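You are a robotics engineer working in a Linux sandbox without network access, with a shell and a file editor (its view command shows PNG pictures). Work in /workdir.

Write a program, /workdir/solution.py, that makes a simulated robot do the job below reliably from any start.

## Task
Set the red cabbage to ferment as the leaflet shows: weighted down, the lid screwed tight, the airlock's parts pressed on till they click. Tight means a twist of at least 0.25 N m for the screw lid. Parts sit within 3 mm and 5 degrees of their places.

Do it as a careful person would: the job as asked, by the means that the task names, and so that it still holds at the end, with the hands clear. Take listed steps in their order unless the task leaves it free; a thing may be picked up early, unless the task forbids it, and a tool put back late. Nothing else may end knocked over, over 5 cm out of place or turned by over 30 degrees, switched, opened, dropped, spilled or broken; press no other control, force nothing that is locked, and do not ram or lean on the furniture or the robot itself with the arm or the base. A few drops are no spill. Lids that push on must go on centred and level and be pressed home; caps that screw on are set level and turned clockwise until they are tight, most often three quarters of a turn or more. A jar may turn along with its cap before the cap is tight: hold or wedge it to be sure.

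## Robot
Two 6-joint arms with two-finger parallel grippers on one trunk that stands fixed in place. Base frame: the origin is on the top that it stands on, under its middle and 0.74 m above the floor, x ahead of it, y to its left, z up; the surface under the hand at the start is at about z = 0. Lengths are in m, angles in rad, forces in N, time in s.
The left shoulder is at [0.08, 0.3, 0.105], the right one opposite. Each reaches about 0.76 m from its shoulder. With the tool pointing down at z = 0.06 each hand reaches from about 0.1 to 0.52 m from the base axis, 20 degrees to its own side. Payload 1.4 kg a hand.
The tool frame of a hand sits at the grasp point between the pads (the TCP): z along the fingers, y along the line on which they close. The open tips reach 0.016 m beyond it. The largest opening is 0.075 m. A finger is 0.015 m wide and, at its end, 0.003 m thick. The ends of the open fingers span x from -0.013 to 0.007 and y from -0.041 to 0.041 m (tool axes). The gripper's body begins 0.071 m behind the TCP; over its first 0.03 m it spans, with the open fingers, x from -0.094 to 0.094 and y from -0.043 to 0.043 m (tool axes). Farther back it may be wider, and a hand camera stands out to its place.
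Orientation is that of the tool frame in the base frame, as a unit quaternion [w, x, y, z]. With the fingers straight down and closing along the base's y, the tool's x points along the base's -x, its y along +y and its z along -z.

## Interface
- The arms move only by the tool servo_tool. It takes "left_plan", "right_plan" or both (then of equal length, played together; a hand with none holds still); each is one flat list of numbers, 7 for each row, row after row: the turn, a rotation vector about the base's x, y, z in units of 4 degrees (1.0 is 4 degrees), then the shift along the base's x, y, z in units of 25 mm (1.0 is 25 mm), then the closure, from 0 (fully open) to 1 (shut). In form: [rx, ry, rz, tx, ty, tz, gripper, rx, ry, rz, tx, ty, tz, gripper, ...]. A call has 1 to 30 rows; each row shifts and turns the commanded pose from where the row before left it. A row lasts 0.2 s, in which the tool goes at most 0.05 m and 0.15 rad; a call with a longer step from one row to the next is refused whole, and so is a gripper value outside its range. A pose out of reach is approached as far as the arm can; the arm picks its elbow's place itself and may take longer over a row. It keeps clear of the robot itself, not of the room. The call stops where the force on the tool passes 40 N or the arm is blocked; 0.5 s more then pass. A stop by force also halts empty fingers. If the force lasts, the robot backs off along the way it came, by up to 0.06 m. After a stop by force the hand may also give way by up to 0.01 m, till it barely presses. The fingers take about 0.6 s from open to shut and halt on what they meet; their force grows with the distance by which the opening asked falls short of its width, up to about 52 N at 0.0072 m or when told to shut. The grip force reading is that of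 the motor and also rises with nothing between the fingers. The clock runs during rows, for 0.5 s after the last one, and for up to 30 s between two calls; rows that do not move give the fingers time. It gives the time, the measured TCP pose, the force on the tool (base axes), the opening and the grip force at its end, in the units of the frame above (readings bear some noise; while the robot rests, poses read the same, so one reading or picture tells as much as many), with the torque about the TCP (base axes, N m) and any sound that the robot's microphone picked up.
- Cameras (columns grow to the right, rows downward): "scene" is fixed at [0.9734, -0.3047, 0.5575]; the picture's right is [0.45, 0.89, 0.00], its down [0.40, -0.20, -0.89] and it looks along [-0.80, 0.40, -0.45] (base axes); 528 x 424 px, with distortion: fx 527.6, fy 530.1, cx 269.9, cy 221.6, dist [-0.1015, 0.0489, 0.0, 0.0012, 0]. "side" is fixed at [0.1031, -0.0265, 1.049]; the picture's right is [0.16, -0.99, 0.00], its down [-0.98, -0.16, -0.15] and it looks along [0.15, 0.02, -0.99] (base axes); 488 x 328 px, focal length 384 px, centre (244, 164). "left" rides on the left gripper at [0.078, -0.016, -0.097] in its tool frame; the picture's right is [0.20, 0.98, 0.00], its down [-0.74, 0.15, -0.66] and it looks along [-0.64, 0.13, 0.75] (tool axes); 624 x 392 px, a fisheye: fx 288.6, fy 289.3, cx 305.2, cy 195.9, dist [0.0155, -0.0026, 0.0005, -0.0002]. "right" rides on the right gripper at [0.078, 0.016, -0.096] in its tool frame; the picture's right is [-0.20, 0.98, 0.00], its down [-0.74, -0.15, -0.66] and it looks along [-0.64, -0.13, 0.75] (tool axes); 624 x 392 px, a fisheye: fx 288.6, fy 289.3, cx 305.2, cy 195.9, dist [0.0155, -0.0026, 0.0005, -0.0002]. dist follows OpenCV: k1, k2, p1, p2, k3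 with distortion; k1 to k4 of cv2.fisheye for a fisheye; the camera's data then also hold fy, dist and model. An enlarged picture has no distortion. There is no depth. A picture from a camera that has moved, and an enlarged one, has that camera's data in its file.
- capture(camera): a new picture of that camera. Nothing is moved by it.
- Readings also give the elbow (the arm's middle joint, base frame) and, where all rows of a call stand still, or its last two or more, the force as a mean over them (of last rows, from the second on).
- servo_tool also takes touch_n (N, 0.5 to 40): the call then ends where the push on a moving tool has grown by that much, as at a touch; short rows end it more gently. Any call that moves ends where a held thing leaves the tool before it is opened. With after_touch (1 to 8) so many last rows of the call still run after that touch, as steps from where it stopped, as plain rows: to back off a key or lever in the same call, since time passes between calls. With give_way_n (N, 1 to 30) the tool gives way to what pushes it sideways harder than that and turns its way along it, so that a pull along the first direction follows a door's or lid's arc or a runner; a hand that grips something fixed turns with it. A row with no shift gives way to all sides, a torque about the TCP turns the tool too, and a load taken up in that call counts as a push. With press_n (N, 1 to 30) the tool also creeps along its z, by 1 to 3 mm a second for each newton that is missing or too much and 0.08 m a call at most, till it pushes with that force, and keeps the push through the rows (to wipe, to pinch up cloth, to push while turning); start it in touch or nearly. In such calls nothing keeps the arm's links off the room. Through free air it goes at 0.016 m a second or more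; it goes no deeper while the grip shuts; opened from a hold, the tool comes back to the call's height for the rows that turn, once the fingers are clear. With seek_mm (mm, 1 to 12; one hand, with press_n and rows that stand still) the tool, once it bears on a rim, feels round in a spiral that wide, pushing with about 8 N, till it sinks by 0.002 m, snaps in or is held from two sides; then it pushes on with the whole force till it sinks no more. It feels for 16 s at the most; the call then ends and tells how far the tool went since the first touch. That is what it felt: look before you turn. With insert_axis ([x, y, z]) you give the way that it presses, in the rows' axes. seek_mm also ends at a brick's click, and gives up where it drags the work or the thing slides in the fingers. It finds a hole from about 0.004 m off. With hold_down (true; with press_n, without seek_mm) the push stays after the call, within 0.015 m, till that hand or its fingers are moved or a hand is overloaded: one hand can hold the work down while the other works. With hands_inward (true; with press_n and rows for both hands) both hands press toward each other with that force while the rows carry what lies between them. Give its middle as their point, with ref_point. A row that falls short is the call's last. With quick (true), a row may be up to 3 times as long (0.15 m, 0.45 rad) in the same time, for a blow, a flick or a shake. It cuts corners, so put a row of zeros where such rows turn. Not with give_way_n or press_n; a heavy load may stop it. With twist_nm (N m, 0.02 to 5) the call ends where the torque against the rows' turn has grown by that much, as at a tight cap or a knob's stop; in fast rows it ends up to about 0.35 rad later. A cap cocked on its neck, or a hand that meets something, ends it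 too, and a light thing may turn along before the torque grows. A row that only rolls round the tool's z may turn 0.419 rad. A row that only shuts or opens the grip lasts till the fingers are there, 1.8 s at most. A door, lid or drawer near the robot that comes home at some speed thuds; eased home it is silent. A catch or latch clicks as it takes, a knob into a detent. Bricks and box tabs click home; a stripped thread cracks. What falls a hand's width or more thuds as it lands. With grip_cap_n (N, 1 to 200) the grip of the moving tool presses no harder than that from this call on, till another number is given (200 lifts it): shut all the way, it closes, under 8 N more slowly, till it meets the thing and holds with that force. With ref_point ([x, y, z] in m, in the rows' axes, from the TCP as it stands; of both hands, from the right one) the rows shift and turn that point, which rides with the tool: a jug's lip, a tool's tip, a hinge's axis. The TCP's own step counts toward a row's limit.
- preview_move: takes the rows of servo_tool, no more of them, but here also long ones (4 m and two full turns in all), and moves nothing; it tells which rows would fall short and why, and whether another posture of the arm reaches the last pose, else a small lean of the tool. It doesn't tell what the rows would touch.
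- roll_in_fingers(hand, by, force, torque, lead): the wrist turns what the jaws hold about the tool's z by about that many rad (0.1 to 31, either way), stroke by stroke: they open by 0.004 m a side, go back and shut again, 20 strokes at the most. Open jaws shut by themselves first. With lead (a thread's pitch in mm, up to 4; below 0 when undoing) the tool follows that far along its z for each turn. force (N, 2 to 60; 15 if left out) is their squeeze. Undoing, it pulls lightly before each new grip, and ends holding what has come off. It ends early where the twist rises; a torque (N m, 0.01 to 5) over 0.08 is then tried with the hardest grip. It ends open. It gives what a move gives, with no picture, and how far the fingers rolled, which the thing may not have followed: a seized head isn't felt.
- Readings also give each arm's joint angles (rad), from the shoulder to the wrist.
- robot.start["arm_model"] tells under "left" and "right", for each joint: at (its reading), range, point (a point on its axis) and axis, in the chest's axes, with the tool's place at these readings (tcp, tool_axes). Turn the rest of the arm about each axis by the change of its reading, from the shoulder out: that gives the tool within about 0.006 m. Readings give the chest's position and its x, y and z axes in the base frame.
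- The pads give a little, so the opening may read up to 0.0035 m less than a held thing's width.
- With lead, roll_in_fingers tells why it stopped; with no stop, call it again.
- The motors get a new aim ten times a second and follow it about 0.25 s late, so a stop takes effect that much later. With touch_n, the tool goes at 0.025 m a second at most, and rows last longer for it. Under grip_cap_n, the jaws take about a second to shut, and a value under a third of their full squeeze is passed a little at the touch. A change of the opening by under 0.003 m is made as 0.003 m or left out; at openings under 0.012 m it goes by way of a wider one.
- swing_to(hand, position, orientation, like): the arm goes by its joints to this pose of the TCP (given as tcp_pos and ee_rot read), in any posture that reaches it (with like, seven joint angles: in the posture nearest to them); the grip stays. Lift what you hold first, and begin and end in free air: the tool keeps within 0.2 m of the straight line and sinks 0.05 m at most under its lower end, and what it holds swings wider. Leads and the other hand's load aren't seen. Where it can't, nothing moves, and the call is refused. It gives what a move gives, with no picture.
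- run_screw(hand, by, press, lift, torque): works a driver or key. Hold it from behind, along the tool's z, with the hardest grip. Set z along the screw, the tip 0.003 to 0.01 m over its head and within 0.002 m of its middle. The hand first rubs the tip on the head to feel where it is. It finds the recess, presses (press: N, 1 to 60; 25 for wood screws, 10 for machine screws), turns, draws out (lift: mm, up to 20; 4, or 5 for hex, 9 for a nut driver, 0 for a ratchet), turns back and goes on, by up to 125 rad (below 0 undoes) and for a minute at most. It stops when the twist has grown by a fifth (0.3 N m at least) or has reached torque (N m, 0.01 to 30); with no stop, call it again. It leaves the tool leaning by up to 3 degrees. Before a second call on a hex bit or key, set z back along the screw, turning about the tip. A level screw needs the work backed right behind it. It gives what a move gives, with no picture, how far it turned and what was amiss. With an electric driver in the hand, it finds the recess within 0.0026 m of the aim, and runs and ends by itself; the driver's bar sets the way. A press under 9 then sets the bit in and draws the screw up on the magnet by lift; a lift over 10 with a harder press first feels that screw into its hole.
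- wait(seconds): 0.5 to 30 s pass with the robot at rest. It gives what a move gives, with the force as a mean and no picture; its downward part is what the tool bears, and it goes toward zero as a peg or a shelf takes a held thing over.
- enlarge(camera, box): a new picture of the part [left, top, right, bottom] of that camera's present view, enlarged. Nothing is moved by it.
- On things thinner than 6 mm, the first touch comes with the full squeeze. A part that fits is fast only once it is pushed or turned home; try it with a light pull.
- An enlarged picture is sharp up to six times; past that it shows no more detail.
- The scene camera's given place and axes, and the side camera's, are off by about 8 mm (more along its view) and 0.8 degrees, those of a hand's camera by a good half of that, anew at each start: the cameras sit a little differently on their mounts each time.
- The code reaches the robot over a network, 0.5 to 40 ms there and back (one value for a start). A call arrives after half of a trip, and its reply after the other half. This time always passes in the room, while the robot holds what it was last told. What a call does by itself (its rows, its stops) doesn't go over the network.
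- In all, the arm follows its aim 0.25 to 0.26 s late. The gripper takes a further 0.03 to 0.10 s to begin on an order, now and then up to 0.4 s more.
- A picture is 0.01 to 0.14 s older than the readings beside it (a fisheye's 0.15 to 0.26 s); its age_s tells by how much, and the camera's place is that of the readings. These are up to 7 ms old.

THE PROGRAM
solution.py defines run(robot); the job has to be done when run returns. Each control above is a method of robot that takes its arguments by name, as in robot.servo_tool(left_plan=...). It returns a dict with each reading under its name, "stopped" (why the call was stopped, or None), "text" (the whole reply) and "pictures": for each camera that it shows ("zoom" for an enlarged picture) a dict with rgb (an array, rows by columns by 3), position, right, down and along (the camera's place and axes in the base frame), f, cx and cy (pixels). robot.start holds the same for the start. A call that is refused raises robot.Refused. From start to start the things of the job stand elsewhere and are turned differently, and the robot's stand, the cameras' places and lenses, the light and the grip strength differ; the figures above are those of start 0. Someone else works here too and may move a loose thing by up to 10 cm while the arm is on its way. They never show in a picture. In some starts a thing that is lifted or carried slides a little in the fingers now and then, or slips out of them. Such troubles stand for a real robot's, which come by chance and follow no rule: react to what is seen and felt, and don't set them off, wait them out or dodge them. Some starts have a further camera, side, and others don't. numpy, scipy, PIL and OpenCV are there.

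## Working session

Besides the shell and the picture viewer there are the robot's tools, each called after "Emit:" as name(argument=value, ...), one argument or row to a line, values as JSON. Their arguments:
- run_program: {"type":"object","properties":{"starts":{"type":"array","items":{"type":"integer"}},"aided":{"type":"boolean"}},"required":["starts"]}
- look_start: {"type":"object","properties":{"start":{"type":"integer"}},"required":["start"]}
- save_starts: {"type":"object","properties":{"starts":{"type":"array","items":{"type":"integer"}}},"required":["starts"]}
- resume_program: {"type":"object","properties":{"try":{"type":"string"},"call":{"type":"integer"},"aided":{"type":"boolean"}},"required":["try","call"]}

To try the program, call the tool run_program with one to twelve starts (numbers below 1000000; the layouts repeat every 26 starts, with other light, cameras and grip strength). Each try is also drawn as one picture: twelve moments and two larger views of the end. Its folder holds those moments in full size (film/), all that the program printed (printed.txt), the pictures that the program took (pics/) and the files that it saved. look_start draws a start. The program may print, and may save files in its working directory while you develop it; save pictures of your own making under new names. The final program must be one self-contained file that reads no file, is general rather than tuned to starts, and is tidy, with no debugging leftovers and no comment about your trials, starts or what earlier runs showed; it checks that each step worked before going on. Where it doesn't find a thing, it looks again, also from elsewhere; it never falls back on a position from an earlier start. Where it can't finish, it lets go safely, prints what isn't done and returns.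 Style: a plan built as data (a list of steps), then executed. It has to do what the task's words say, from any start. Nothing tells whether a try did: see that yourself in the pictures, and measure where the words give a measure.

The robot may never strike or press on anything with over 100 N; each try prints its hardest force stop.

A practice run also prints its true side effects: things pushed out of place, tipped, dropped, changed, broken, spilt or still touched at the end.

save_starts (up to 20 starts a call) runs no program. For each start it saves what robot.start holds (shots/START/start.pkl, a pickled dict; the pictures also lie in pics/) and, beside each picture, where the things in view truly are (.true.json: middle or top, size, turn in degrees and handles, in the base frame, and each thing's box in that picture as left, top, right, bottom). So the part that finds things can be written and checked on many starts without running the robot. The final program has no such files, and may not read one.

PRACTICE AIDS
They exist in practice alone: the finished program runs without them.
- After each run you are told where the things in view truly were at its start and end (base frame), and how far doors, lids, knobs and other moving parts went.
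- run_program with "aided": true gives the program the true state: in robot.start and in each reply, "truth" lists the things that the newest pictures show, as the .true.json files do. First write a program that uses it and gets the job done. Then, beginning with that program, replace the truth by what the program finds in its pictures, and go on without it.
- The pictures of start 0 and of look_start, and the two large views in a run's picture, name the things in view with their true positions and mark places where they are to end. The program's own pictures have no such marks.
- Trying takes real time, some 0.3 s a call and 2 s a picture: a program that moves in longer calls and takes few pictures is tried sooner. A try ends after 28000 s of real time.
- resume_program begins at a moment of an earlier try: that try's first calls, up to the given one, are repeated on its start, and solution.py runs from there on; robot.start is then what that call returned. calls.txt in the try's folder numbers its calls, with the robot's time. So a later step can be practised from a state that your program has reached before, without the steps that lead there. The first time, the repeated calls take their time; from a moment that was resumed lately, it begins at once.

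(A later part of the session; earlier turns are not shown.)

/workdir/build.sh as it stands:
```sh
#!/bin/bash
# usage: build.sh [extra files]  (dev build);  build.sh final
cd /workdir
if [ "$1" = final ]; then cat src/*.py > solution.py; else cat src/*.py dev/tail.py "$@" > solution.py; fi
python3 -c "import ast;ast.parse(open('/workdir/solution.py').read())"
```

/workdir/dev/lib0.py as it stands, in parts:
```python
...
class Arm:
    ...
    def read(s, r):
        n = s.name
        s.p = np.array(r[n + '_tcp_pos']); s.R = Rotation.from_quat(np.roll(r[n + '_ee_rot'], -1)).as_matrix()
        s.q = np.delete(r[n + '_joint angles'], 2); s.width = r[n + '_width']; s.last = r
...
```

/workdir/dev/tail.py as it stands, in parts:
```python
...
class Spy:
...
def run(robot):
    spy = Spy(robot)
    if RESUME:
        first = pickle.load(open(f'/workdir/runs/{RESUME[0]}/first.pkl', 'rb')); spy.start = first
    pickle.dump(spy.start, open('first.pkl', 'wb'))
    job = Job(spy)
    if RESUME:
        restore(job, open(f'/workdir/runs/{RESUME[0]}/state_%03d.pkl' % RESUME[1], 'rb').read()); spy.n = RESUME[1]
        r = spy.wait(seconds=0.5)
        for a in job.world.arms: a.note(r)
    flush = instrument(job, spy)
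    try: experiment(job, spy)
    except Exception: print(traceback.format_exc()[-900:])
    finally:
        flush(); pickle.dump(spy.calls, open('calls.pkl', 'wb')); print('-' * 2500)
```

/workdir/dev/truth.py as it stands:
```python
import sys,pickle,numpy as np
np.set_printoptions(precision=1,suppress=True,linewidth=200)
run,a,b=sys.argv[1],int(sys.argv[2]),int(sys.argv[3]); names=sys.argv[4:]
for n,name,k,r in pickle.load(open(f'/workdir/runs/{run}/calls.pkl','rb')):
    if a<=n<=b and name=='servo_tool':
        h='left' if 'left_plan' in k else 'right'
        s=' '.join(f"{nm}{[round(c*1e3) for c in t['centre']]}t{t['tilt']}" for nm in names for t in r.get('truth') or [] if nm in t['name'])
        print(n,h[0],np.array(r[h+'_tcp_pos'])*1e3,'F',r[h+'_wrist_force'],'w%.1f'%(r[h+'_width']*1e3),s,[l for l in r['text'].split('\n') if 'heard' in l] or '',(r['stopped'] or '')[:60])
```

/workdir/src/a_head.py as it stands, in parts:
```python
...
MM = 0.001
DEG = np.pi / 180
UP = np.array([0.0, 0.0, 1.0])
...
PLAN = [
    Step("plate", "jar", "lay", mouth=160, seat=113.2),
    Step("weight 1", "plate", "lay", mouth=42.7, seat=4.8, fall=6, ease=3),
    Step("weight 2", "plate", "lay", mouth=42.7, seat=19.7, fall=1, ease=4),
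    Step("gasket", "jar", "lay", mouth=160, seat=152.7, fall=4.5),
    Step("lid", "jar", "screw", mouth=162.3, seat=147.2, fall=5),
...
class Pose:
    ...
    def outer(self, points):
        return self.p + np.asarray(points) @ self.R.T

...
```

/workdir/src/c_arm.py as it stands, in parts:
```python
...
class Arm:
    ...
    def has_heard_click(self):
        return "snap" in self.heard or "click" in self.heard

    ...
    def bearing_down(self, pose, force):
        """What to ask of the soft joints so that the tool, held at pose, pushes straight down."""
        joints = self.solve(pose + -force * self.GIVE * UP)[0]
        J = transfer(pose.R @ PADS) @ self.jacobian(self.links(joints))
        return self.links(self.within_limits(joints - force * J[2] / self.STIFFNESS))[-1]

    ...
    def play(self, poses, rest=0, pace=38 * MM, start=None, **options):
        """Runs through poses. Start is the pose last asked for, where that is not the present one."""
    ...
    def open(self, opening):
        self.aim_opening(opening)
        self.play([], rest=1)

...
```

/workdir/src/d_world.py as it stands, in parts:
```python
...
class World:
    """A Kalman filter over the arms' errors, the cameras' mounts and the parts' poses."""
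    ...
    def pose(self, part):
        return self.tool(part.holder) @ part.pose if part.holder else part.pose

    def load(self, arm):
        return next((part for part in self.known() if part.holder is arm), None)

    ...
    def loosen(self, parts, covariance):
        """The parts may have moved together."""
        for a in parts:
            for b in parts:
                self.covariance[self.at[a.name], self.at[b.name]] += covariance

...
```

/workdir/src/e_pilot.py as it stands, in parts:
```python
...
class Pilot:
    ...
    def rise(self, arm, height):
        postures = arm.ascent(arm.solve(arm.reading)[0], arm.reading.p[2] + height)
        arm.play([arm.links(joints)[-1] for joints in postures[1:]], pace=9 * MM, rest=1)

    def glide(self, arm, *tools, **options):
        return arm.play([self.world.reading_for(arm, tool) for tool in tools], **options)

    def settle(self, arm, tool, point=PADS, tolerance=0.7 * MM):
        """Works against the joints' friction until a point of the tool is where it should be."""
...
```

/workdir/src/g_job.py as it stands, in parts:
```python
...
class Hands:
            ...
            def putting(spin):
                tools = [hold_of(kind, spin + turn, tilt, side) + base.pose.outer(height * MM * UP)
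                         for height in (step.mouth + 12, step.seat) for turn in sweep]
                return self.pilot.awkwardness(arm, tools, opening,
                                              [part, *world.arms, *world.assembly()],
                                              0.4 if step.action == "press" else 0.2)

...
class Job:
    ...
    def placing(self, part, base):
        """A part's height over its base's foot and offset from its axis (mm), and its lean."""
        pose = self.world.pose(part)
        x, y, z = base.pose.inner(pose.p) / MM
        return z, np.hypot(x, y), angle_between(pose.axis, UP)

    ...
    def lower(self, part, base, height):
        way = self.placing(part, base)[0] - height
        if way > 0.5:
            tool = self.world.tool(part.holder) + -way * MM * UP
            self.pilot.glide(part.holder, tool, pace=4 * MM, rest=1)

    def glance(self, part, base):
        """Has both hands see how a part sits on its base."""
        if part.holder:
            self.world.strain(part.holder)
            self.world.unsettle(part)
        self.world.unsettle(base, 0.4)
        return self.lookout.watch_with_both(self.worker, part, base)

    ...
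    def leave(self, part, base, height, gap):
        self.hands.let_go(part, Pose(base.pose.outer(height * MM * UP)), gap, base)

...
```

```bash
cd /workdir && python3 dev/truth.py 019_start21 368 420 bung ; echo; python3 dev/truth.py 019_start15 285 323 bung lid; echo;  python3 dev/truth.py 019_start18 340 366 bung lid; python3 - <<'E'
import pickle
c=pickle.load(open('/workdir/runs/019_start17/calls.pkl','rb'))
for n,name,k,r in c:
    if n in (328,329):
        print([t for t in r['truth'] if 'bung' in t['name']]); 
    if n==329: print({a:b for a,b in r.items() if a not in('truth','text')})
E
```

```text
370 r [313.4  57.6 231.3] F [-0.5, -1.1, 17.8] w24.0 bung[319, 47, 202]t0  
371 r [312.3  56.7 225.2] F [0.2, 0.7, 21.9] w24.0 bung[319, 47, 202]t0  
372 r [310.8  57.2 220.5] F [2.0, 1.3, 32.2] w24.0 bung[319, 47, 202]t0  
373 r [313.7  58.8 231.5] F [-2.9, -4.9, 12.9] w24.0 bung[319, 47, 202]t0  stopped in row 4 (right hand): the force on the tool passed 
374 r [313.8  59.  231.7] F [-4.8, -5.5, 12.0] w24.0 bung[319, 47, 202]t0  
375 r [314.4  58.8 234.5] F [-0.4, -0.2, 0.4] w38.4 bung[320, 47, 202]t0  
376 r [314.4  58.8 234.5] F [-0.5, 0.0, 0.1] w38.4 bung[320, 47, 202]t0  
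377 r [314.4  58.8 234.5] F [0.4, -0.3, 0.6] w38.4 bung[320, 47, 202]t0  
378 r [311.2  56.6 244.7] F [-2.9, -6.2, -5.7] w38.4 bung[320, 47, 202]t0  
381 r [312.1  57.1 267.6] F [-4.0, -5.4, -7.0] w44.0 bung[320, 47, 202]t0  
383 r [311.7  55.8 242.5] F [3.8, 3.2, 3.6] w44.0 bung[320, 47, 202]t0  
385 r [314.1  60.2 236.9] F [4.9, 5.7, 4.8] w44.0 bung[320, 47, 202]t0  
386 r [314.   60.7 237.1] F [1.3, 0.2, 0.3] w24.4 bung[319, 47, 202]t0  
389 r [313.2  58.4 232.9] F [-1.8, -2.8, 10.5] w24.0 bung[319, 47, 202]t0  
390 r [311.7  57.6 228.3] F [-0.7, 0.1, 20.5] w24.0 bung[319, 47, 202]t0  
391 r [311.2  58.2 223.4] F [0.3, 0.1, 24.4] w24.0 bung[319, 47, 202]t0  
392 r [310.3  57.7 218.9] F [2.7, 3.7, 36.5] w24.0 bung[319, 47, 202]t0  
393 r [315.6  59.4 233.5] F [-3.5, -6.6, -0.2] w24.0 bung[319, 47, 203]t1  
394 r [315.6  59.6 233.5] F [-2.8, -5.4, -0.1] w24.0 bung[319, 47, 202]t1  
395 r [315.7  59.7 233.1] F [0.2, 0.3, 2.9] w38.0 bung[320, 47, 202]t0  
396 r [316.3  60.7 256.6] F [-3.0, -5.5, -5.9] w38.0 bung[320, 47, 202]t0  
399 r [313.7  57.1 267.7] F [-3.6, -5.4, -6.8] w44.0 bung[320, 47, 202]t0  
401 r [311.7  54.9 244. ] F [4.3, 6.4, 5.0] w44.0 bung[320, 47, 202]t0  
403 r [315.9  57.8 235.9] F [2.7, 6.5, 4.6] w44.0 bung[320, 47, 202]t0  
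404 r [315.4  59.2 236.4] F [-0.7, -2.3, -2.5] w44.0 bung[320, 47, 202]t0  
405 r [315.7  59.9 238.4] F [1.3, 1.7, 0.8] w23.2 bung[319, 47, 203]t1  
408 r [312.7  59.2 232.6] F [-0.8, -0.9, 17.4] w23.2 bung[319, 46, 202]t0  
409 r [311.7  58.9 226. ] F [-1.6, -2.7, 17.7] w23.2 bung[319, 46, 202]t0  
410 r [310.6  58.9 221.3] F [1.3, 1.0, 32.8] w23.2 bung[319, 46, 202]t0  
411 r [313.6  60.3 232.1] F [-2.9, -6.5, 10.6] w23.2 bung[319, 46, 202]t0  stopped in row 4 (right hand): the force on the tool passed 
412 r [313.7  60.5 232.2] F [-3.9, -5.4, 11.6] w23.2 bung[319, 47, 202]t0  
413 r [314.9  59.4 233.9] F [1.1, 2.4, 3.4] w38.4 bung[319, 47, 202]t0  
414 r [230.  -60.4 250.8] F [1.1, 1.1, 1.7] w38.0 bung[319, 47, 202]t0  
415 r [ 189.7 -149.8   89.7] F [-0.5, -0.2, 2.0] w38.0 bung[319, 47, 202]t0  
416 r [ 197.1 -148.    62.9] F [-1.9, 0.1, 1.9] w38.0 bung[319, 47, 202]t0  
417 r [ 197.2 -148.4   62.3] F [0.1, 3.4, 1.3] w44.0 bung[319, 47, 202]t0  
418 r [ 213.7 -223.2  214.2] F [0.5, 2.7, 3.4] w44.0 bung[319, 47, 202]t0  
419 r [ 219.7 -262.6  217.3] F [0.9, 1.1, 3.2] w44.0 bung[319, 47, 202]t0  
420 l [221.8 254.1 216.1] F [-0.4, -2.4, 3.4] w75.2 bung[319, 47, 202]t0  

285 r [283.9  45.2 237.8] F [3.0, 5.4, 4.7] w25.0 bung[284, 50, 216]t0 lid[283, 51, 181]t0  
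286 r [284.8  45.4 238.5] F [-1.0, 1.3, -2.8] w25.0 bung[284, 50, 216]t0 lid[283, 51, 181]t0  
287 r [283.2  44.7 241.6] F [3.3, 5.2, 4.5] w25.0 bung[283, 50, 220]t0 lid[283, 51, 181]t0  
288 r [283.5  44.6 239.6] F [2.8, 5.3, 4.4] w25.0 bung[283, 49, 218]t0 lid[283, 51, 181]t0  
289 r [282.6  45.5 234.5] F [0.4, 0.2, 9.7] w25.0 bung[283, 50, 214]t1 lid[283, 51, 181]t0  
292 r [283.1  46.1 232.4] F [-3.5, -3.7, 15.2] w25.0 bung[283, 51, 214]t0 lid[283, 51, 181]t0  
293 r [287.8  52.2 216.9] F [-2.9, -2.5, 20.9] w23.9 bung[285, 55, 211]t24 lid[283, 51, 181]t0  
294 r [287.9  52.4 210.7] F [-0.6, -0.3, 27.2] w23.5 bung[285, 55, 210]t23 lid[283, 51, 181]t0  
295 r [289.1  55.5 220.7] F [-5.2, -8.1, 11.5] w23.3 bung[286, 55, 211]t23 lid[283, 51, 181]t0  stopped in row 4 (right hand): the force on the tool passed 
296 r [289.4  56.  220.9] F [-4.8, -7.1, 10.2] w23.3 bung[286, 55, 211]t23 lid[284, 51, 181]t0  
297 r [281.7  42.4 247.8] F [-3.5, -5.6, -6.1] w23.3 bung[278, 40, 235]t27 lid[283, 48, 181]t0  
300 r [281.7  42.4 247.9] F [-2.8, -5.3, -5.6] w23.3 bung[278, 40, 235]t27 lid[283, 48, 181]t0  
301 r [280.8  40.7 255.8] F [4.1, 4.9, 5.0] w23.3 bung[277, 39, 242]t26 lid[283, 48, 181]t0  
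304 r [283.   45.1 237.5] F [2.8, 3.6, 3.4] w23.3 bung[282, 47, 222]t1 lid[283, 48, 181]t0  
305 r [284.1  46.1 239.5] F [1.6, 2.3, 1.5] w23.3 bung[282, 48, 224]t1 lid[283, 48, 181]t0  
308 r [284.3  47.  238.3] F [-0.1, -0.7, 2.3] w23.3 bung[283, 48, 224]t1 lid[283, 48, 181]t0  
309 r [285.9  46.7 232.9] F [-0.6, 1.5, 1.6] w23.3 bung[283, 49, 218]t1 lid[283, 48, 181]t0  
310 r [284.4  47.7 232.9] F [0.2, -1.5, -0.1] w23.3 bung[283, 48, 218]t0 lid[283, 48, 181]t0  
311 r [284.6  47.3 232.7] F [3.0, 1.8, 3.3] w23.3 bung[283, 48, 218]t0 lid[283, 48, 181]t0  
312 r [284.4  46.9 227.4] F [0.3, -0.6, 6.3] w23.3 bung[283, 48, 213]t1 lid[283, 48, 181]t0  
315 r [286.2  48.1 225.7] F [-2.4, -3.2, 8.3] w23.3 bung[284, 50, 212]t2 lid[284, 50, 182]t1  
316 r [284.9  46.9 208. ] F [-4.6, -6.9, 20.3] w23.3 bung[284, 49, 206]t2 lid[284, 49, 181]t0  
317 r [286.8  50.2 204.7] F [-5.5, -9.4, 25.7] w23.3 bung[286, 53, 207]t3 lid[286, 52, 182]t2  
318 r [289.8  53.  215.6] F [-2.9, -4.4, 9.8] w23.3 bung[288, 54, 207]t2 lid[287, 54, 183]t2  stopped in row 6 (right hand): the arm was blocked (hand on 
319 r [291.7  55.9 219.2] F [-2.6, -4.2, 9.8] w23.3 bung[290, 57, 208]t2 lid[289, 56, 183]t3  
320 r [278.2  38.2 227.3] F [-0.2, -2.4, -11.6] w23.3 bung[276, 38, 212]t6 lid[276, 38, 185]t5  
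323 r [278.2  38.2 227.4] F [-0.2, -1.6, -10.2] w23.3 bung[276, 38, 212]t6 lid[276, 38, 184]t4  

340 r [363.8  63.9 250.8] F [1.9, 2.5, 2.9] w24.6 bung[366, 57, 220]t0 lid[366, 56, 181]t0  
341 r [363.3  63.6 242.7] F [2.5, 3.2, 9.8] w24.6 bung[366, 56, 212]t0 lid[366, 56, 181]t0  
344 r [363.3  63.4 241.5] F [-0.7, -1.3, 13.8] w24.6 bung[366, 56, 212]t1 lid[366, 56, 181]t0  
345 r [361.6  63.4 227.2] F [-2.4, -2.6, 24.8] w24.6 bung[366, 56, 209]t1 lid[367, 56, 181]t0  
346 r [361.  65. 220.] F [-5.0, -6.0, 24.5] w24.6 bung[367, 57, 208]t3 lid[367, 56, 181]t0  
347 r [363.9  65.4 231.2] F [-6.6, -8.5, 9.1] w24.6 bung[367, 57, 208]t3 lid[367, 57, 181]t0  stopped in row 4 (right hand): the force on the tool passed 
348 r [364.   65.5 231.3] F [-5.8, -7.6, 9.1] w24.6 bung[367, 57, 208]t3 lid[367, 57, 181]t0  
349 r [366.9  63.8 231.7] F [-5.1, -8.9, 10.2] w37.5 bung[367, 57, 209]t0 lid[367, 57, 181]t0  
350 r [362.6  61.4 246.2] F [-4.6, -6.2, -6.6] w37.8 bung[367, 57, 209]t0 lid[367, 57, 181]t0  
353 r [362.6  63.8 273.4] F [-4.5, -6.0, -6.3] w43.7 bung[367, 57, 209]t0 lid[367, 57, 181]t0  
355 r [361.5  59.5 246.5] F [5.2, 7.7, 5.5] w43.7 bung[367, 57, 209]t0 lid[367, 57, 181]t0  
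357 r [365.4  64.  242.5] F [0.9, 1.0, -1.5] w43.7 bung[367, 57, 209]t0 lid[367, 57, 181]t0  
358 r [365.1  64.7 242.4] F [-5.6, -6.2, -5.0] w24.9 bung[367, 56, 209]t0 lid[367, 57, 181]t0  
361 r [365.1  64.5 242.1] F [5.2, 5.8, 7.9] w24.9 bung[367, 56, 209]t0 lid[367, 57, 181]t0  
362 r [363.   62.8 235.9] F [-2.6, -2.7, 17.9] w24.9 bung[366, 56, 208]t2 lid[367, 57, 181]t0  
363 r [362.7  63.1 228.5] F [-0.3, -0.9, 23.0] w24.9 bung[366, 56, 207]t2 lid[367, 57, 181]t0  
364 r [362.2  63.4 221.4] F [1.6, 2.4, 27.9] w24.9 bung[367, 56, 202]t1 lid[367, 57, 181]t0 ['heard: snap'] 
365 r [364.4  65.5 233.9] F [2.1, 2.3, 10.6] w24.9 bung[367, 57, 202]t0 lid[367, 57, 181]t0  
366 r [365.7  66.5 231.9] F [-4.2, -4.2, -4.6] w37.8 bung[367, 57, 202]t0 lid[367, 57, 181]t0  
[{'name': 'rubber bung', 'centre': [0.294, 0.074, 0.208], 'size': [0.026, 0.026, 0.026], 'yaw': 7.0, 'tilt': 0, 'foot_top_z': [0.195, 0.221]}]
[{'name': 'rubber bung', 'centre': [0.294, 0.074, 0.202], 'size': [0.026, 0.026, 0.026], 'yaw': 7.0, 'tilt': 0, 'foot_top_z': [0.189, 0.215]}]
{'stopped': None, 'clock': 384.3, 'left_tcp_pos': [0.1593, 0.2055, 0.2445], 'left_ee_rot': [0.277, 0.363, 0.883, -0.114], 'left_wrist_force': [0.5, 0.6, 0.3], 'left_torque': [-0.04, -0.03, -0.01], 'left_width': 0.075, 'left_finger_force': 0.0, 'left_joint angles': [0.749, -0.726, 0.0, 1.826, 1.433, 1.553, -0.026], 'left_elbow': [-0.054, 0.4061, 0.3031], 'right_tcp_pos': [0.2935, 0.0747, 0.2209], 'right_ee_rot': [0.272, -0.467, 0.826, 0.161], 'right_wrist_force': [-2.9, -4.3, 17.5], 'right_torque': [-0.1, -0.06, -0.09], 'right_width': 0.0249, 'right_finger_force': 31.6, 'right_joint angles': [1.005, 0.286, 0.0, 1.196, 1.018, 1.545, -0.014], 'right_elbow': [0.111, -0.2201, 0.358], "right joints allow a turn about the tool's z of": [2.094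, -2.094], 'chest position': [0.0001, -0.0001, 0.1049], 'chest axes': [[1.0, 0.0, 0.0002], [0.0, 1.0, 0.0001], [-0.0002, -0.0001, 1.0]], 'heard': 'snap'}
```

```bash
cd /workdir && python3 dev/truth.py 019_start2 290 345 bung ; echo; python3 dev/truth.py 019_start17 318 332 bung;  python3 dev/truth.py 017_start7 280 306 bung; python3 - <<'E'
import pickle,glob
for f in sorted(glob.glob('/workdir/runs/019*/calls.pkl')):
    c=pickle.load(open(f,'rb'))
    print(f[14:26],[(n,name,r['heard']) for n,name,k,r in c if r.get('heard') or 'heard' in r['text']])
E
ls runs/019_start21 | grep -v -E '^(pic|ov|state)_'
```

```text
292 r [360.2  71.3 250.4] F [-0.6, 2.3, 2.7] w25.0 bung[362, 68, 223]t0  
293 r [360.2  72.  247.4] F [-2.0, -0.9, 2.0] w25.0 bung[362, 68, 220]t0  
294 r [361.7  74.  244.9] F [-4.1, -4.2, -2.2] w25.0 bung[363, 70, 217]t1  
295 r [361.7  73.5 244.9] F [-2.0, 0.0, -2.1] w25.0 bung[363, 70, 217]t1  
296 r [360.8  73.4 243.7] F [4.6, 6.0, 5.2] w25.0 bung[363, 70, 215]t1  
297 r [359.1  70.9 245.3] F [4.0, 6.6, 4.0] w25.0 bung[361, 67, 217]t1  
298 r [359.9  72.3 238.8] F [3.6, 5.6, 4.8] w25.0 bung[361, 69, 211]t0  
301 r [359.7  72.5 232.3] F [4.9, 6.8, 5.3] w25.0 bung[361, 69, 204]t0  
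302 r [358.3  71.2 225.8] F [-1.5, 0.4, 14.0] w25.0 bung[361, 69, 202]t0  
303 r [357.3  70.2 221.8] F [-1.2, 1.5, 20.8] w25.0 bung[361, 69, 202]t0  
304 r [356.6  70.4 215.6] F [-0.5, 0.4, 22.4] w25.0 bung[361, 69, 202]t0  
305 r [356.4  70.3 213. ] F [0.9, 3.7, 38.5] w25.0 bung[361, 69, 202]t0  
306 r [360.5  74.  229.2] F [-5.5, -5.5, -3.3] w25.0 bung[362, 70, 202]t1  
307 r [360.2  74.2 229.2] F [-4.6, -5.6, -3.1] w25.0 bung[362, 70, 202]t1  
308 r [360.6  73.8 228.9] F [-0.5, 0.7, 1.6] w37.8 bung[362, 70, 202]t0  
309 r [359.8  73.  252. ] F [-6.0, -6.1, -7.2] w37.8 bung[362, 70, 202]t0  
312 r [359.7  72.3 263.1] F [-4.7, -6.4, -6.0] w43.7 bung[362, 70, 202]t0  
314 r [357.6  70.1 236.7] F [5.5, 6.5, 4.7] w43.7 bung[362, 70, 202]t0  
316 r [360.4  75.4 231.8] F [5.3, 6.1, 4.5] w43.7 bung[362, 70, 202]t0  
317 r [361.2  74.9 232. ] F [2.3, 2.6, 1.4] w43.7 bung[362, 70, 202]t0  
318 r [361.4  76.1 234.6] F [-5.1, -6.4, 0.3] w24.2 bung[363, 70, 203]t1  
321 r [359.9  74.6 229.6] F [-0.8, -0.4, 17.2] w24.2 bung[363, 70, 202]t0  
322 r [359.6  73.3 224.4] F [-0.5, 0.2, 21.2] w24.2 bung[363, 70, 202]t0  
323 r [359.6  73.4 218.6] F [-4.8, -5.2, 23.6] w24.2 bung[363, 70, 202]t0  
324 r [361.3  76.2 231.3] F [-6.2, -8.3, 10.5] w24.2 bung[363, 70, 202]t0  stopped in row 4 (right hand): the force on the tool passed 
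325 r [361.5  76.4 231.5] F [-6.6, -8.7, 10.0] w24.2 bung[363, 70, 202]t0  
326 r [361.2  75.4 233.4] F [2.1, 2.7, 2.4] w38.2 bung[363, 70, 202]t0  
327 r [361.1  75.4 233.3] F [2.3, 2.1, 3.7] w38.2 bung[363, 70, 202]t0  
328 r [361.1  75.4 233.3] F [2.2, 2.5, 3.6] w38.2 bung[363, 70, 202]t0  
329 r [359.   74.1 236.8] F [-2.4, -4.3, -4.0] w38.2 bung[363, 70, 202]t0  
332 r [359.3  73.3 265. ] F [-3.6, -4.8, -4.3] w44.1 bung[363, 70, 202]t0  
334 r [357.8  69.7 236.4] F [4.2, 6.8, 4.9] w44.1 bung[363, 70, 202]t0  
336 r [362.1  72.6 231.9] F [4.6, 6.8, 4.9] w44.1 bung[363, 70, 202]t0  
337 r [362.7  73.3 231.9] F [2.9, 4.3, 3.4] w44.1 bung[363, 70, 202]t0  
338 r [361.8  74.3 232.2] F [4.0, 4.9, 6.4] w23.0 bung[362, 70, 202]t1 ['heard: snap'] 
341 r [361.8  74.3 232.2] F [3.2, 5.1, 5.6] w23.0 bung[362, 70, 202]t1  
342 r [361.6  74.4 230.8] F [1.2, 0.7, 0.6] w38.2 bung[362, 70, 202]t1  
343 r [362.7  74.5 256.9] F [-5.4, -5.7, -6.4] w38.2 bung[362, 70, 202]t1  

320 r [294.8  75.6 247.1] F [-0.6, -0.6, -3.1] w24.6 bung[294, 74, 223]t1  
323 r [294.2  74.9 244.8] F [2.8, 5.2, 3.8] w24.9 bung[293, 74, 221]t1  
324 r [295.1  75.5 243.2] F [0.4, 2.0, 2.7] w24.9 bung[294, 74, 220]t1  
325 r [295.4  75.6 235. ] F [-1.0, -0.9, 4.5] w24.9 bung[294, 74, 212]t1  
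328 r [294.9  75.7 230.4] F [-0.2, 1.6, 11.6] w24.9 bung[294, 74, 208]t0  
329 r [293.5  74.7 220.9] F [-2.9, -4.3, 17.5] w24.9 bung[294, 74, 202]t0 ['heard: snap'] 
330 r [294.6  76.  224.8] F [-0.3, 0.0, 7.9] w24.9 bung[295, 74, 202]t0  
331 r [294.4  76.2 226.2] F [-0.3, -0.1, 0.8] w37.8 bung[294, 74, 202]t0  
332 r [295.9  77.  245.1] F [-4.8, -5.7, -5.8] w37.8 bung[294, 74, 202]t0  
282 r [300.6  47.3 244.8] F [2.1, 2.8, 2.6] w23.2 bung[300, 51, 222]t1  
285 r [300.   46.8 242.1] F [-3.0, -4.5, -5.2] w23.2 bung[299, 50, 219]t1  
286 r [301.  46. 242.] F [-3.9, -4.9, -4.2] w23.2 bung[299, 50, 220]t1  
287 r [301.   44.6 234.2] F [1.2, 2.9, 10.2] w23.2 bung[299, 49, 212]t3  
290 r [301.   44.6 229.6] F [-0.8, -0.2, 13.2] w23.2 bung[299, 49, 209]t3  
293 r [300.9  44.5 226.4] F [-3.9, -3.6, 20.5] w23.2 bung[300, 50, 207]t3  
296 r [300.8  43.7 222.2] F [-2.3, -3.5, 18.6] w23.2 bung[300, 50, 207]t2  
299 r [300.1  43.2 218.5] F [-3.8, -3.1, 21.8] w23.2 bung[300, 50, 206]t2  
302 r [300.3  42.9 214.3] F [0.5, 1.7, 24.9] w23.2 bung[300, 50, 202]t1 ['heard: snap'] 
305 r [300.9  46.1 223.6] F [-1.1, -0.8, 5.6] w23.2 bung[300, 50, 202]t1  
306 r [300.1  45.4 223.1] F [2.6, 3.3, 4.4] w38.2 bung[300, 50, 202]t1  
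019_start11/ []
019_start12/ []
019_start15/ []
019_start17/ [(329, 'servo_tool', 'snap'), (358, 'servo_tool', 'snap'), (421, 'servo_tool', 'snap')]
019_start18/ [(364, 'servo_tool', 'snap'), (393, 'servo_tool', 'snap'), (453, 'servo_tool', 'snap')]
019_start2/c [(338, 'servo_tool', 'snap'), (366, 'servo_tool', 'snap')]
019_start21/ []
019_start22/ []
019_start3/c []
019_start8/c []
calls.pkl
calls.txt
film
film.png
first.pkl
pics
printed.txt
solution.py
```

```bash
cd /workdir && cat pv.py; python3 pv.py 019_start21 2 760 328 329 349 350
```

```text
import sys,pickle; from mont import mont
run,cols,w=sys.argv[1:4]
mont([pickle.load(open(f'/workdir/runs/{run}/pic_%03d.pkl'%int(n),'rb'))[3]['rgb'][::-1,::-1,::-1] if n[0]!='o' else f'/workdir/runs/{run}/ov_%03d.jpg'%int(n[1:]) for n in sys.argv[4:]],int(cols),int(w))
```

View /workdir/pics/m.png

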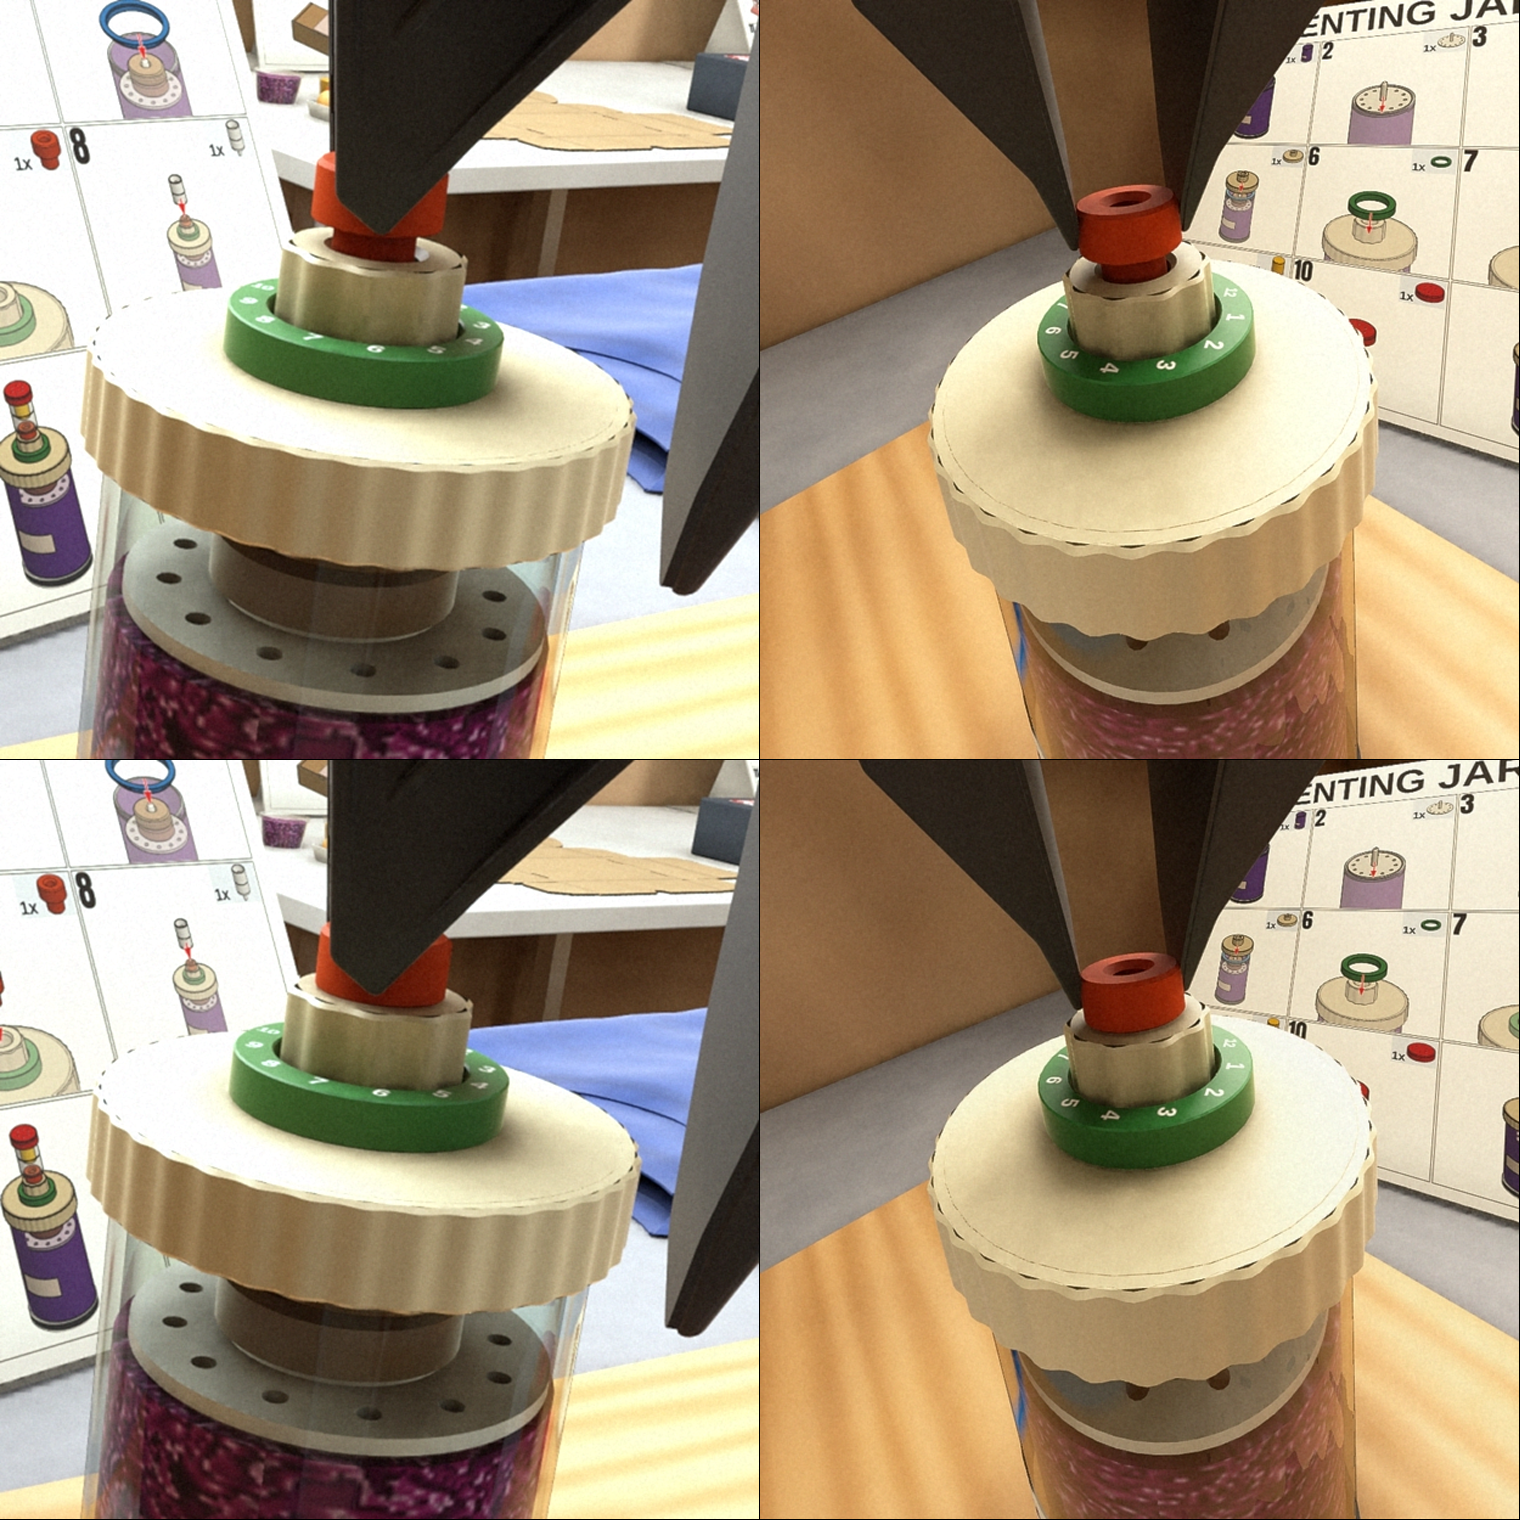

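```bash
cd /workdir && python3 - <<'E'
s=open('dev/tail.py').read()
s=s.replace("""    spy = Spy(robot)
    if RESUME:
        first""","""    global RESUME
    spy = Spy(robot)
    if isinstance(RESUME, list):
        RESUME = min(RESUME, key=lambda c: abs(next(r['clock'] for n, _, _, r in pickle.load(open(f'/workdir/runs/{c[0]}/calls.pkl', 'rb'))[::-1] if n <= c[1] and 'clock' in r) - robot.wait(seconds=0.5)['clock']))
    if RESUME:
        first""")
open('dev/tail.py','w').write(s)
E
mv dev/x.py dev/x_oracle.py
cat > dev/x.py <<'E'
RESUME=[('019_start21',338),('019_start18',350),('019_start15',288)]
def experiment(job, spy):
    w=job.world; part=w.parts['bung']; base=w.parts['lid']; arm=job.worker; step=PLAN[6]
    def tell(tag):
        print('   T',tag,[(t['name'][-4:],t['centre'],t['tilt']) for t in spy.truth if 'bung' in t['name'] or 'lid' in t['name']], np.array(job.placing(part,base))/[1,1,DEG])
    if part.holder:
        job.lower(part, base, step.mouth-3); tell('lowered')
        job.leave(part, base, step.mouth-5, 6); tell('free')
        w.loosen([part], 9*World.DROP)
        job.pilot.rise(arm, 20*MM)
    job.glance(part, base); tell('start')
    TIP=np.array([-5,0,12.5])*MM; axes=part.grasp.putting.R
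    thumb=lambda h: Pose(part.pose.outer((26+h)*MM*UP)-axes@TIP, axes)
    job.pilot.glide(arm, thumb(10), pace=8*MM, rest=1)
    arm.open(16*MM)
    job.pilot.settle(arm, thumb(2), TIP)
    job.glance(part, base); tell('hover')
    job.pilot.settle(arm, thumb(1), TIP)
    asked=arm.reading; home=asked+-MM*UP
    for force in (2,4,6,8,10,12,14,17,20,23,26):
        start, asked = asked, arm.bearing_down(home, force)
        arm.play([asked], start=start, pace=8*MM, rest=1); tell(force)
        if arm.has_heard_click(): break
    job.glance(part, base)
    arm.play([home+10*MM*UP], start=asked, pace=15*MM); tell('end')
    job.glance(part, base); tell('end')
E
./build.sh dev/x.py
```

```text
(no output)
```

Emit:
resume_program(
  try="019_start21",
  call=338,
  aided=true,
)

```text
start 21: the program ran to its end; ended at 412 s after 28 calls; force stops 1, the hardest at 42 N; side effects: kraut bung is still touched; picture: runs/020_start21/film.png
truly, at the start (base frame, m): red cabbage jar middle [0.323, 0.048, 0.092], turned -94.0 degrees; press plate middle [0.406, 0.157, 0.034], turned -94.0 degrees; stoneware weight middle [0.431, 0.264, 0.02], turned -94.0 degrees; stoneware weight middle [0.346, 0.27, 0.02], turned -94.0 degrees; silicone gasket middle [0.257, 0.168, 0.017], turned -94.0 degrees; month ring middle [0.255, 0.278, 0.017], turned -94.0 degrees; airlock float middle [0.277, -0.249, 0.028], turned -94.0 degrees; screw lid middle [0.375, -0.21, 0.034], turned -94.0 degrees; rubber bung middle [0.203, -0.168, 0.039], turned -94.0 degrees; airlock cup middle [0.199, -0.225, 0.056], turned -94.0 degrees; airlock cap middle [0.278, -0.168, 0.018], turned -94.0 degrees; airlock block middle [0.201, -0.198, 0.026], turned -94.0 degrees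; blue t-shirt middle [0.299, -0.528, 0.044], its own corners (two of the hem, then the upper outer ends) [[0.308, -0.622, 0.003], [0.281, -0.518, 0.002], [0.428, -0.609, 0.012], [0.24, -0.597, 0.001]], the middle of its top edge [0.332, -0.418, 0.005], 12% lying open; beech work board middle [0.321, 0.016, 0.006], turned -94.0 degrees; cabbage leaflet middle [0.62, 0.042, 0.133], turned -81.0 degrees; folded blue t-shirt middle [0.617, -0.511, 0.009], turned -1.0 degrees
truly, at the end (base frame, m): red cabbage jar middle [0.32, 0.048, 0.092], turned -99.0 degrees; press plate middle [0.319, 0.048, 0.146], turned -119.0 degrees; stoneware weight middle [0.319, 0.047, 0.152], turned -138.0 degrees; stoneware weight middle [0.319, 0.049, 0.137], turned -112.0 degrees; silicone gasket middle [0.32, 0.048, 0.17], turned -103.0 degrees; month ring middle [0.321, 0.048, 0.184], turned -155.0 degrees; airlock float middle [0.277, -0.249, 0.028], turned -94.0 degrees; screw lid middle [0.32, 0.048, 0.181], turned 136.0 degrees; rubber bung middle [0.321, 0.049, 0.202], turned -3.0 degrees; airlock cup middle [0.2, -0.223, 0.056], turned -95.0 degrees; airlock cap middle [0.278, -0.168, 0.018], turned -94.0 degrees; beech work board middle [0.321, 0.016, 0.006], turned -94.0 degrees; airlock block middle [0.202, -0.196, 0.026], turned -95.0 degrees; cabbage leaflet middle [0.62, 0.042, 0.133], turned -81.0 degrees
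------------------------------------------------------------------------------------------------------------------------------------------------------------------------------------------------------------------------------------------------------------------------------------------------------------------------------------------------------------------------------------------------------------------------------------------------------------------------------------------------------------------------------------------------------------------------------------------------------------------------------------------------------------------------------------------------------------------------------------------------------------------------------------------------------------------------------------------------------------------------------------------------------------------------------------------------------------------------------------------------------------------------------------------------------------------------------------------------------------------------------------------------------------------------------------------------------------------------------------------------------------------------------------------------------------------------------------------------------------------------------------------------------------------------------------------------------------------------------------------------------------------------------------------------------------------------------------------------------------------------------------------------------------------------------------------------------------------------------------------------------------------------------------------------------------------------------------------------------------------------------------------------------------------------------------------------------------------------------------------------------------------------------------------------------------------------------------------------------------------------------------------------------------------------------------------------------------------------------------------------------------------------------------------------------------------------------------------------------------------------------------------------------------------------------------------------------------------------------------------------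---------------------------------------------------------------------------------------------------
```

Emit:
resume_program(
  try="019_start15",
  call=288,
  aided=true,
)

```text
start 15: the program ran to its end; ended at 363 s after 21 calls; force stops 1, the hardest at 40 N; side effects: kraut lid is still touched; kraut bung is still touched; picture: runs/021_start15/film.png
truly, at the start (base frame, m): red cabbage jar middle [0.282, 0.052, 0.092], turned -88.0 degrees; press plate middle [0.352, 0.17, 0.034], turned -88.0 degrees; stoneware weight middle [0.365, 0.278, 0.02], turned -88.0 degrees; stoneware weight middle [0.28, 0.275, 0.02], turned -88.0 degrees; silicone gasket middle [0.202, 0.163, 0.017], turned -88.0 degrees; month ring middle [0.188, 0.273, 0.017], turned -88.0 degrees; airlock float middle [0.269, -0.249, 0.028], turned -88.0 degrees; screw lid middle [0.362, -0.199, 0.034], turned -88.0 degrees; rubber bung middle [0.187, -0.176, 0.039], turned -88.0 degrees; airlock cup middle [0.189, -0.233, 0.056], turned -88.0 degrees; airlock cap middle [0.261, -0.168, 0.018], turned -88.0 degrees; airlock block middle [0.188, -0.206, 0.026], turned -88.0 degrees; blue t-shirt middle [0.249, -0.528, 0.044], its own corners (two of the hem, then the upper outer ends) [[0.258, -0.622, 0.003], [0.231, -0.518, 0.002], [0.378, -0.609, 0.012], [0.19, -0.597, 0.001]], the middle of its top edge [0.282, -0.418, 0.005], 12% lying open; cabbage leaflet middle [0.595, -0.073, 0.133], turned -89.0 degrees; folded blue t-shirt middle [0.567, -0.511, 0.009], turned -1.0 degrees; folded blue t-shirt middle [0.572, -0.528, 0.029], turned 1.0 degrees
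truly, at the end (base frame, m): red cabbage jar middle [0.291, 0.061, 0.099], turned -85.0 degrees; press plate middle [0.296, 0.07, 0.152], turned -108.0 degrees; stoneware weight middle [0.297, 0.071, 0.157], turned -130.0 degrees; stoneware weight middle [0.295, 0.069, 0.143], turned -127.0 degrees; silicone gasket middle [0.299, 0.071, 0.176], turned -107.0 degrees; month ring middle [0.3, 0.074, 0.19], turned -156.0 degrees; airlock float middle [0.269, -0.249, 0.028], turned -88.0 degrees; screw lid middle [0.299, 0.072, 0.187], turned 175.0 degrees; rubber bung middle [0.302, 0.081, 0.216], turned -5.0 degrees; airlock cup middle [0.19, -0.231, 0.056], turned -89.0 degrees; airlock cap middle [0.261, -0.168, 0.018], turned -88.0 degrees; beech work board middle [0.283, 0.02, 0.006], turned -88.0 degrees; airlock block middle [0.189, -0.204, 0.026], turned -89.0 degrees; cabbage leaflet middle [0.595, -0.073, 0.133], turned -89.0 degrees
-----------------------------------------------------------------------------------------------------------------------------------------------------------------------------------------------------------------------------------------------------------------------------------------------------------------------------------------------------------------------------------------------------------------------------------------------------------------------------------------------------------------------------------------------------------------------------------------------------------------------------------------------------------------------------------------------------------------------------------------------------------------------------------------------------------------------------------------------------------------------------------------------------------------------------------------------------------------------------------------------------------------------------------------------------------------------------------------------------------------------------------------------------------------------------------------------------------------------------------------------------------------------------------------------------------------------------------------------------------------------------------------------------------------------------------------------------------------------------------------------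----------------------------------------------------------------------------------------------------------------------------------------------------------------------------------------------------------------------------------------------------------------------------------------------------------------------------------------------------------------------------------------------------------------------------------------------------------------------------------------------------------------------------------------------------------------------------------------------------------------------------------------------------------------------------------------------------------------------------------------------------------------------------------------------------------------------------------------------------------------------------------------------------------------------------------------------------------------------------------------------------------------------------------------------------------------------------------------------------
```

```bash
cd /workdir; for r in 020_start21 021_start15; do grep -E '^  #|^   T|heard' runs/$r/printed.txt | sed -E 's/ t[0-9]+\/[0-9]+//; s/T\[[^]]*\]//; s/  */ /g' | cut -c1-170; done
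```

```text
 #339 wait {'seconds': 0.5} None
 T start [(' lid', [0.32, 0.047, 0.181], 0), ('bung', [0.32, 0.047, 0.202], 0)] [29.9 0.7 0.1]
 #342 r n4 d[ -5.7 -7.8 -13. ] r[-1.4 0.2 -0.4] -> [307.9 49.4 243.3] w38.4/0 F[-0.8 -3.5 -4.1] 
 #343 r n1 d[0. 0. 0.] r[0. 0. 0.] -> [307.9 49.6 243.2] w16.4/0 F[-0.2 -0.8 -0.1] 
 #344 r n2 d[ 2.7 2. -4.1] r[ 0.8 -1. -0.6] -> [308.4 49.7 242.4] w16.4/0 F[ 0.3 -0.8 10.9] 
 #345 r n1 d[ 2.4 1.9 -2.8] r[-0.3 0.2 -0.1] -> [309. 50.1 241.5] w16.4/1 F[-7.1 -8.2 6.3] 
 #346 r n1 d[ 1.8 1.6 -1.9] r[-0.2 0.1 -0.1] -> [310.9 51.7 241.9] w16.4/1 F[-4.6 -7.4 10.9] 
 #347 r n1 d[-0.2 -0. -2.2] r[-0.3 0.2 0. ] -> [312.8 53.1 242.3] w16.4/1 F[-3.3 -4.8 15.3] 
 #348 r n1 d[-2.1 -1.4 -2.6] r[-0.4 0.3 0.1] -> [311.3 52.1 241.4] w16.4/0 F[-3.3 -5.6 17. ] 
 #349 r n1 d[-0.6 -0.4 -1.7] r[-0.2 0.2 0. ] -> [309.4 50.8 240.3] w16.4/0 F[-4.2 -6.8 17.7] 
 T hover [(' lid', [0.32, 0.047, 0.181], 0), ('bung', [0.321, 0.048, 0.202], 0)] [29.8 0.9 0.1]
 #352 r n1 d[ 1.1 2.2 -4.9] r[-0.5 0.4 0. ] -> [310.3 53.8 236.6] w16.8/1 F[-6.5 -8.5 15.8] 
 #353 r n1 d[ 0.3 -0.5 -0.5] r[-0.1 0. -0.1] -> [311.5 55.3 237.5] w16.8/1 F[-4.7 -7.2 20.6] 
 #354 r n1 d[-0.9 -2.1 -1.3] r[-0.2 0.2 -0.1] -> [311.2 52. 236.2] w16.8/1 F[-4.3 -7.6 20.2] 
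 #355 r n1 d[-0.6 1.2 -0.2] r[-0. 0. 0.2] -> [310.9 55. 236.8] w16.8/1 F[-6.1 -8.7 15.8] 
 #356 r n1 d[-0.4 -1.8 -0.7] r[-0.1 0.1 -0.1] -> [310.5 52.7 235.9] w16.8/1 F[-4.6 -7.2 20.3] 
 #357 r n2 d[-2.4 -3.2 -5.6] r[-1.1 0.8 0. ] -> [309.8 51.5 233.6] w16.8/1 F[-4.9 -7.7 22.6] 
 T 2 [(' lid', [0.32, 0.048, 0.181], 0), ('bung', [0.321, 0.049, 0.202], 0)] [29.8 0.9 0.1]
 #358 r n2 d[-2.5 -3.3 -4.5] r[-1.1 0.8 0. ] -> [309.3 51.8 232.4] w16.8/1 F[-5.2 -7.7 26.3] 
 T 4 [(' lid', [0.32, 0.048, 0.181], 0), ('bung', [0.321, 0.049, 0.202], 0)] [29.8 0.9 0.1]
 #359 r n2 d[-2.5 -3.4 -4.4] r[-1.1 0.8 0. ] -> [309.1 52.1 231.9] w16.8/1 F[ -7.3 -10. 23.8] 
 T 6 [(' lid', [0.32, 0.048, 0.181], 0), ('bung', [0.321, 0.049, 0.202], 0)] [29.8 0.9 0.1]
 #360 r n2 d[-2.5 -3.4 -4.3] r[-1.1 0.8 0. ] -> [308.7 51.7 230.9] w16.8/1 F[ -8.4 -11.3 26.2] 
 T 8 [(' lid', [0.32, 0.048, 0.181], 0), ('bung', [0.321, 0.049, 0.202], 0)] [29.8 0.9 0.1]
 #361 r n2 d[-2.6 -3.5 -4.2] r[-1.1 0.8 0. ] -> [308. 51.9 230.3] w16.8/1 F[-4. -7.6 36.2] 
 T 10 [(' lid', [0.32, 0.048, 0.181], 0), ('bung', [0.321, 0.049, 0.202], 0)] [29.8 0.9 0.1]
 #362 r n2 d[-2.6 -3.5 -4.1] r[-1.1 0.8 0. ] -> [308.4 50.9 229.3] w16.8/1 F[ -7.1 -10.8 34.7] 
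 T 12 [(' lid', [0.32, 0.048, 0.181], 0), ('bung', [0.321, 0.049, 0.202], 0)] [29.8 0.9 0.1]
 #363 r n2 d[-2.7 -3.6 -3.9] r[-1.1 0.8 0. ] -> [308.6 51. 240.6] w16.8/2 F[-5.2 -7.9 12. ] stopped in row 2 (right hand): the force on the tool passed its limit at 42 N 
 #289 wait {'seconds': 0.5} None
 #290 r n3 d[ 0. 0. -5.6] r[ 0. -0. -0.] -> [282.8 45.7 235.3] w25.0/30 F[2.5 3.7 4.5] 
 T lowered [(' lid', [0.283, 0.051, 0.181], 0), ('bung', [0.283, 0.05, 0.214], 0)] [42. 1.3 0.3]
 #291 r n1 d[0. 0. 0.] r[0. 0. 0.] -> [283.4 46.8 236.5] w37.8/0 F[ 0.1 -0.4 0.3] 
 T free [(' lid', [0.283, 0.051, 0.181], 0), ('bung', [0.284, 0.054, 0.209], 35)] [38.8 0. 0. ]
 #292 r n4 d[-0.7 -1. 19.1] r[ 0. -0. -0.] -> [284.3 46.9 256. ] w37.8/0 F[-3.6 -6. -5.6] 
 T start [(' lid', [0.283, 0.051, 0.181], 0), ('bung', [0.284, 0.054, 0.209], 35)] [38.8 0. 0. ]
 #295 r n3 d[ -4.6 -7.5 -10.5] r[-1.4 0.3 -0.4] -> [278.4 38.9 243.6] w37.8/0 F[4.2 5.4 4.7] 
 #296 r n1 d[0. 0. 0.] r[0. 0. 0.] -> [277.8 36.7 241.9] w14.9/0 F[-0.9 0.1 -1.1] 
 #297 r n2 d[ 1.5 2.7 -5.3] r[ 0.7 -0.7 -0.3] -> [276.2 37.8 236.1] w14.9/1 F[2.1 3.5 4.4] 
 #298 r n1 d[3.3 1.7 0.6] r[ 0.1 -0.1 -0.3] -> [278.1 38.8 238. ] w14.9/1 F[-6.2 -6.2 -4.3] 
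 #299 r n1 d[ 1.4 0.7 -1.3] r[-0.1 0.1 -0.1] -> [278.5 38.8 237.7] w14.9/0 F[-3.8 -2.7 3.1] 
 #300 r n1 d[ 1. 0.7 -1. ] r[-0.1 0.1 -0.1] -> [278.9 38.9 237.8] w14.9/1 F[-7.2 -6.9 0.5] 
 #301 r n1 d[ 0.6 0.6 -1. ] r[-0.1 0.1 -0. ] -> [279.7 39.8 237.8] w15.1/1 F[-5.8 -6.9 0.3] 
 #302 r n1 d[-0.2 -0.3 -1. ] r[-0.1 0.1 -0. ] -> [279.8 40.5 237.8] w15.1/1 F[-6.2 -6.9 2.2] 
 T hover [(' lid', [0.284, 0.052, 0.181], 0), ('bung', [0.286, 0.057, 0.211], 24)] [19. 7.9 4.1]
 #305 r n4 d[ -0.1 7.7 -21.8] r[ 0.1 -0.8 -0.2] -> [294.5 69.5 236.9] w16.0/5 F[-3.1 -3.5 14.7] 
 #306 r n6 d[-14.7 -20.8 -21. ] r[-6.5 3.7 -0. ] -> [291.1 62.9 229.7] w15.1/1 F[-3.9 -5.5 0.8] stopped in row 4 (right hand): the force on the tool passed its limit at 4
```

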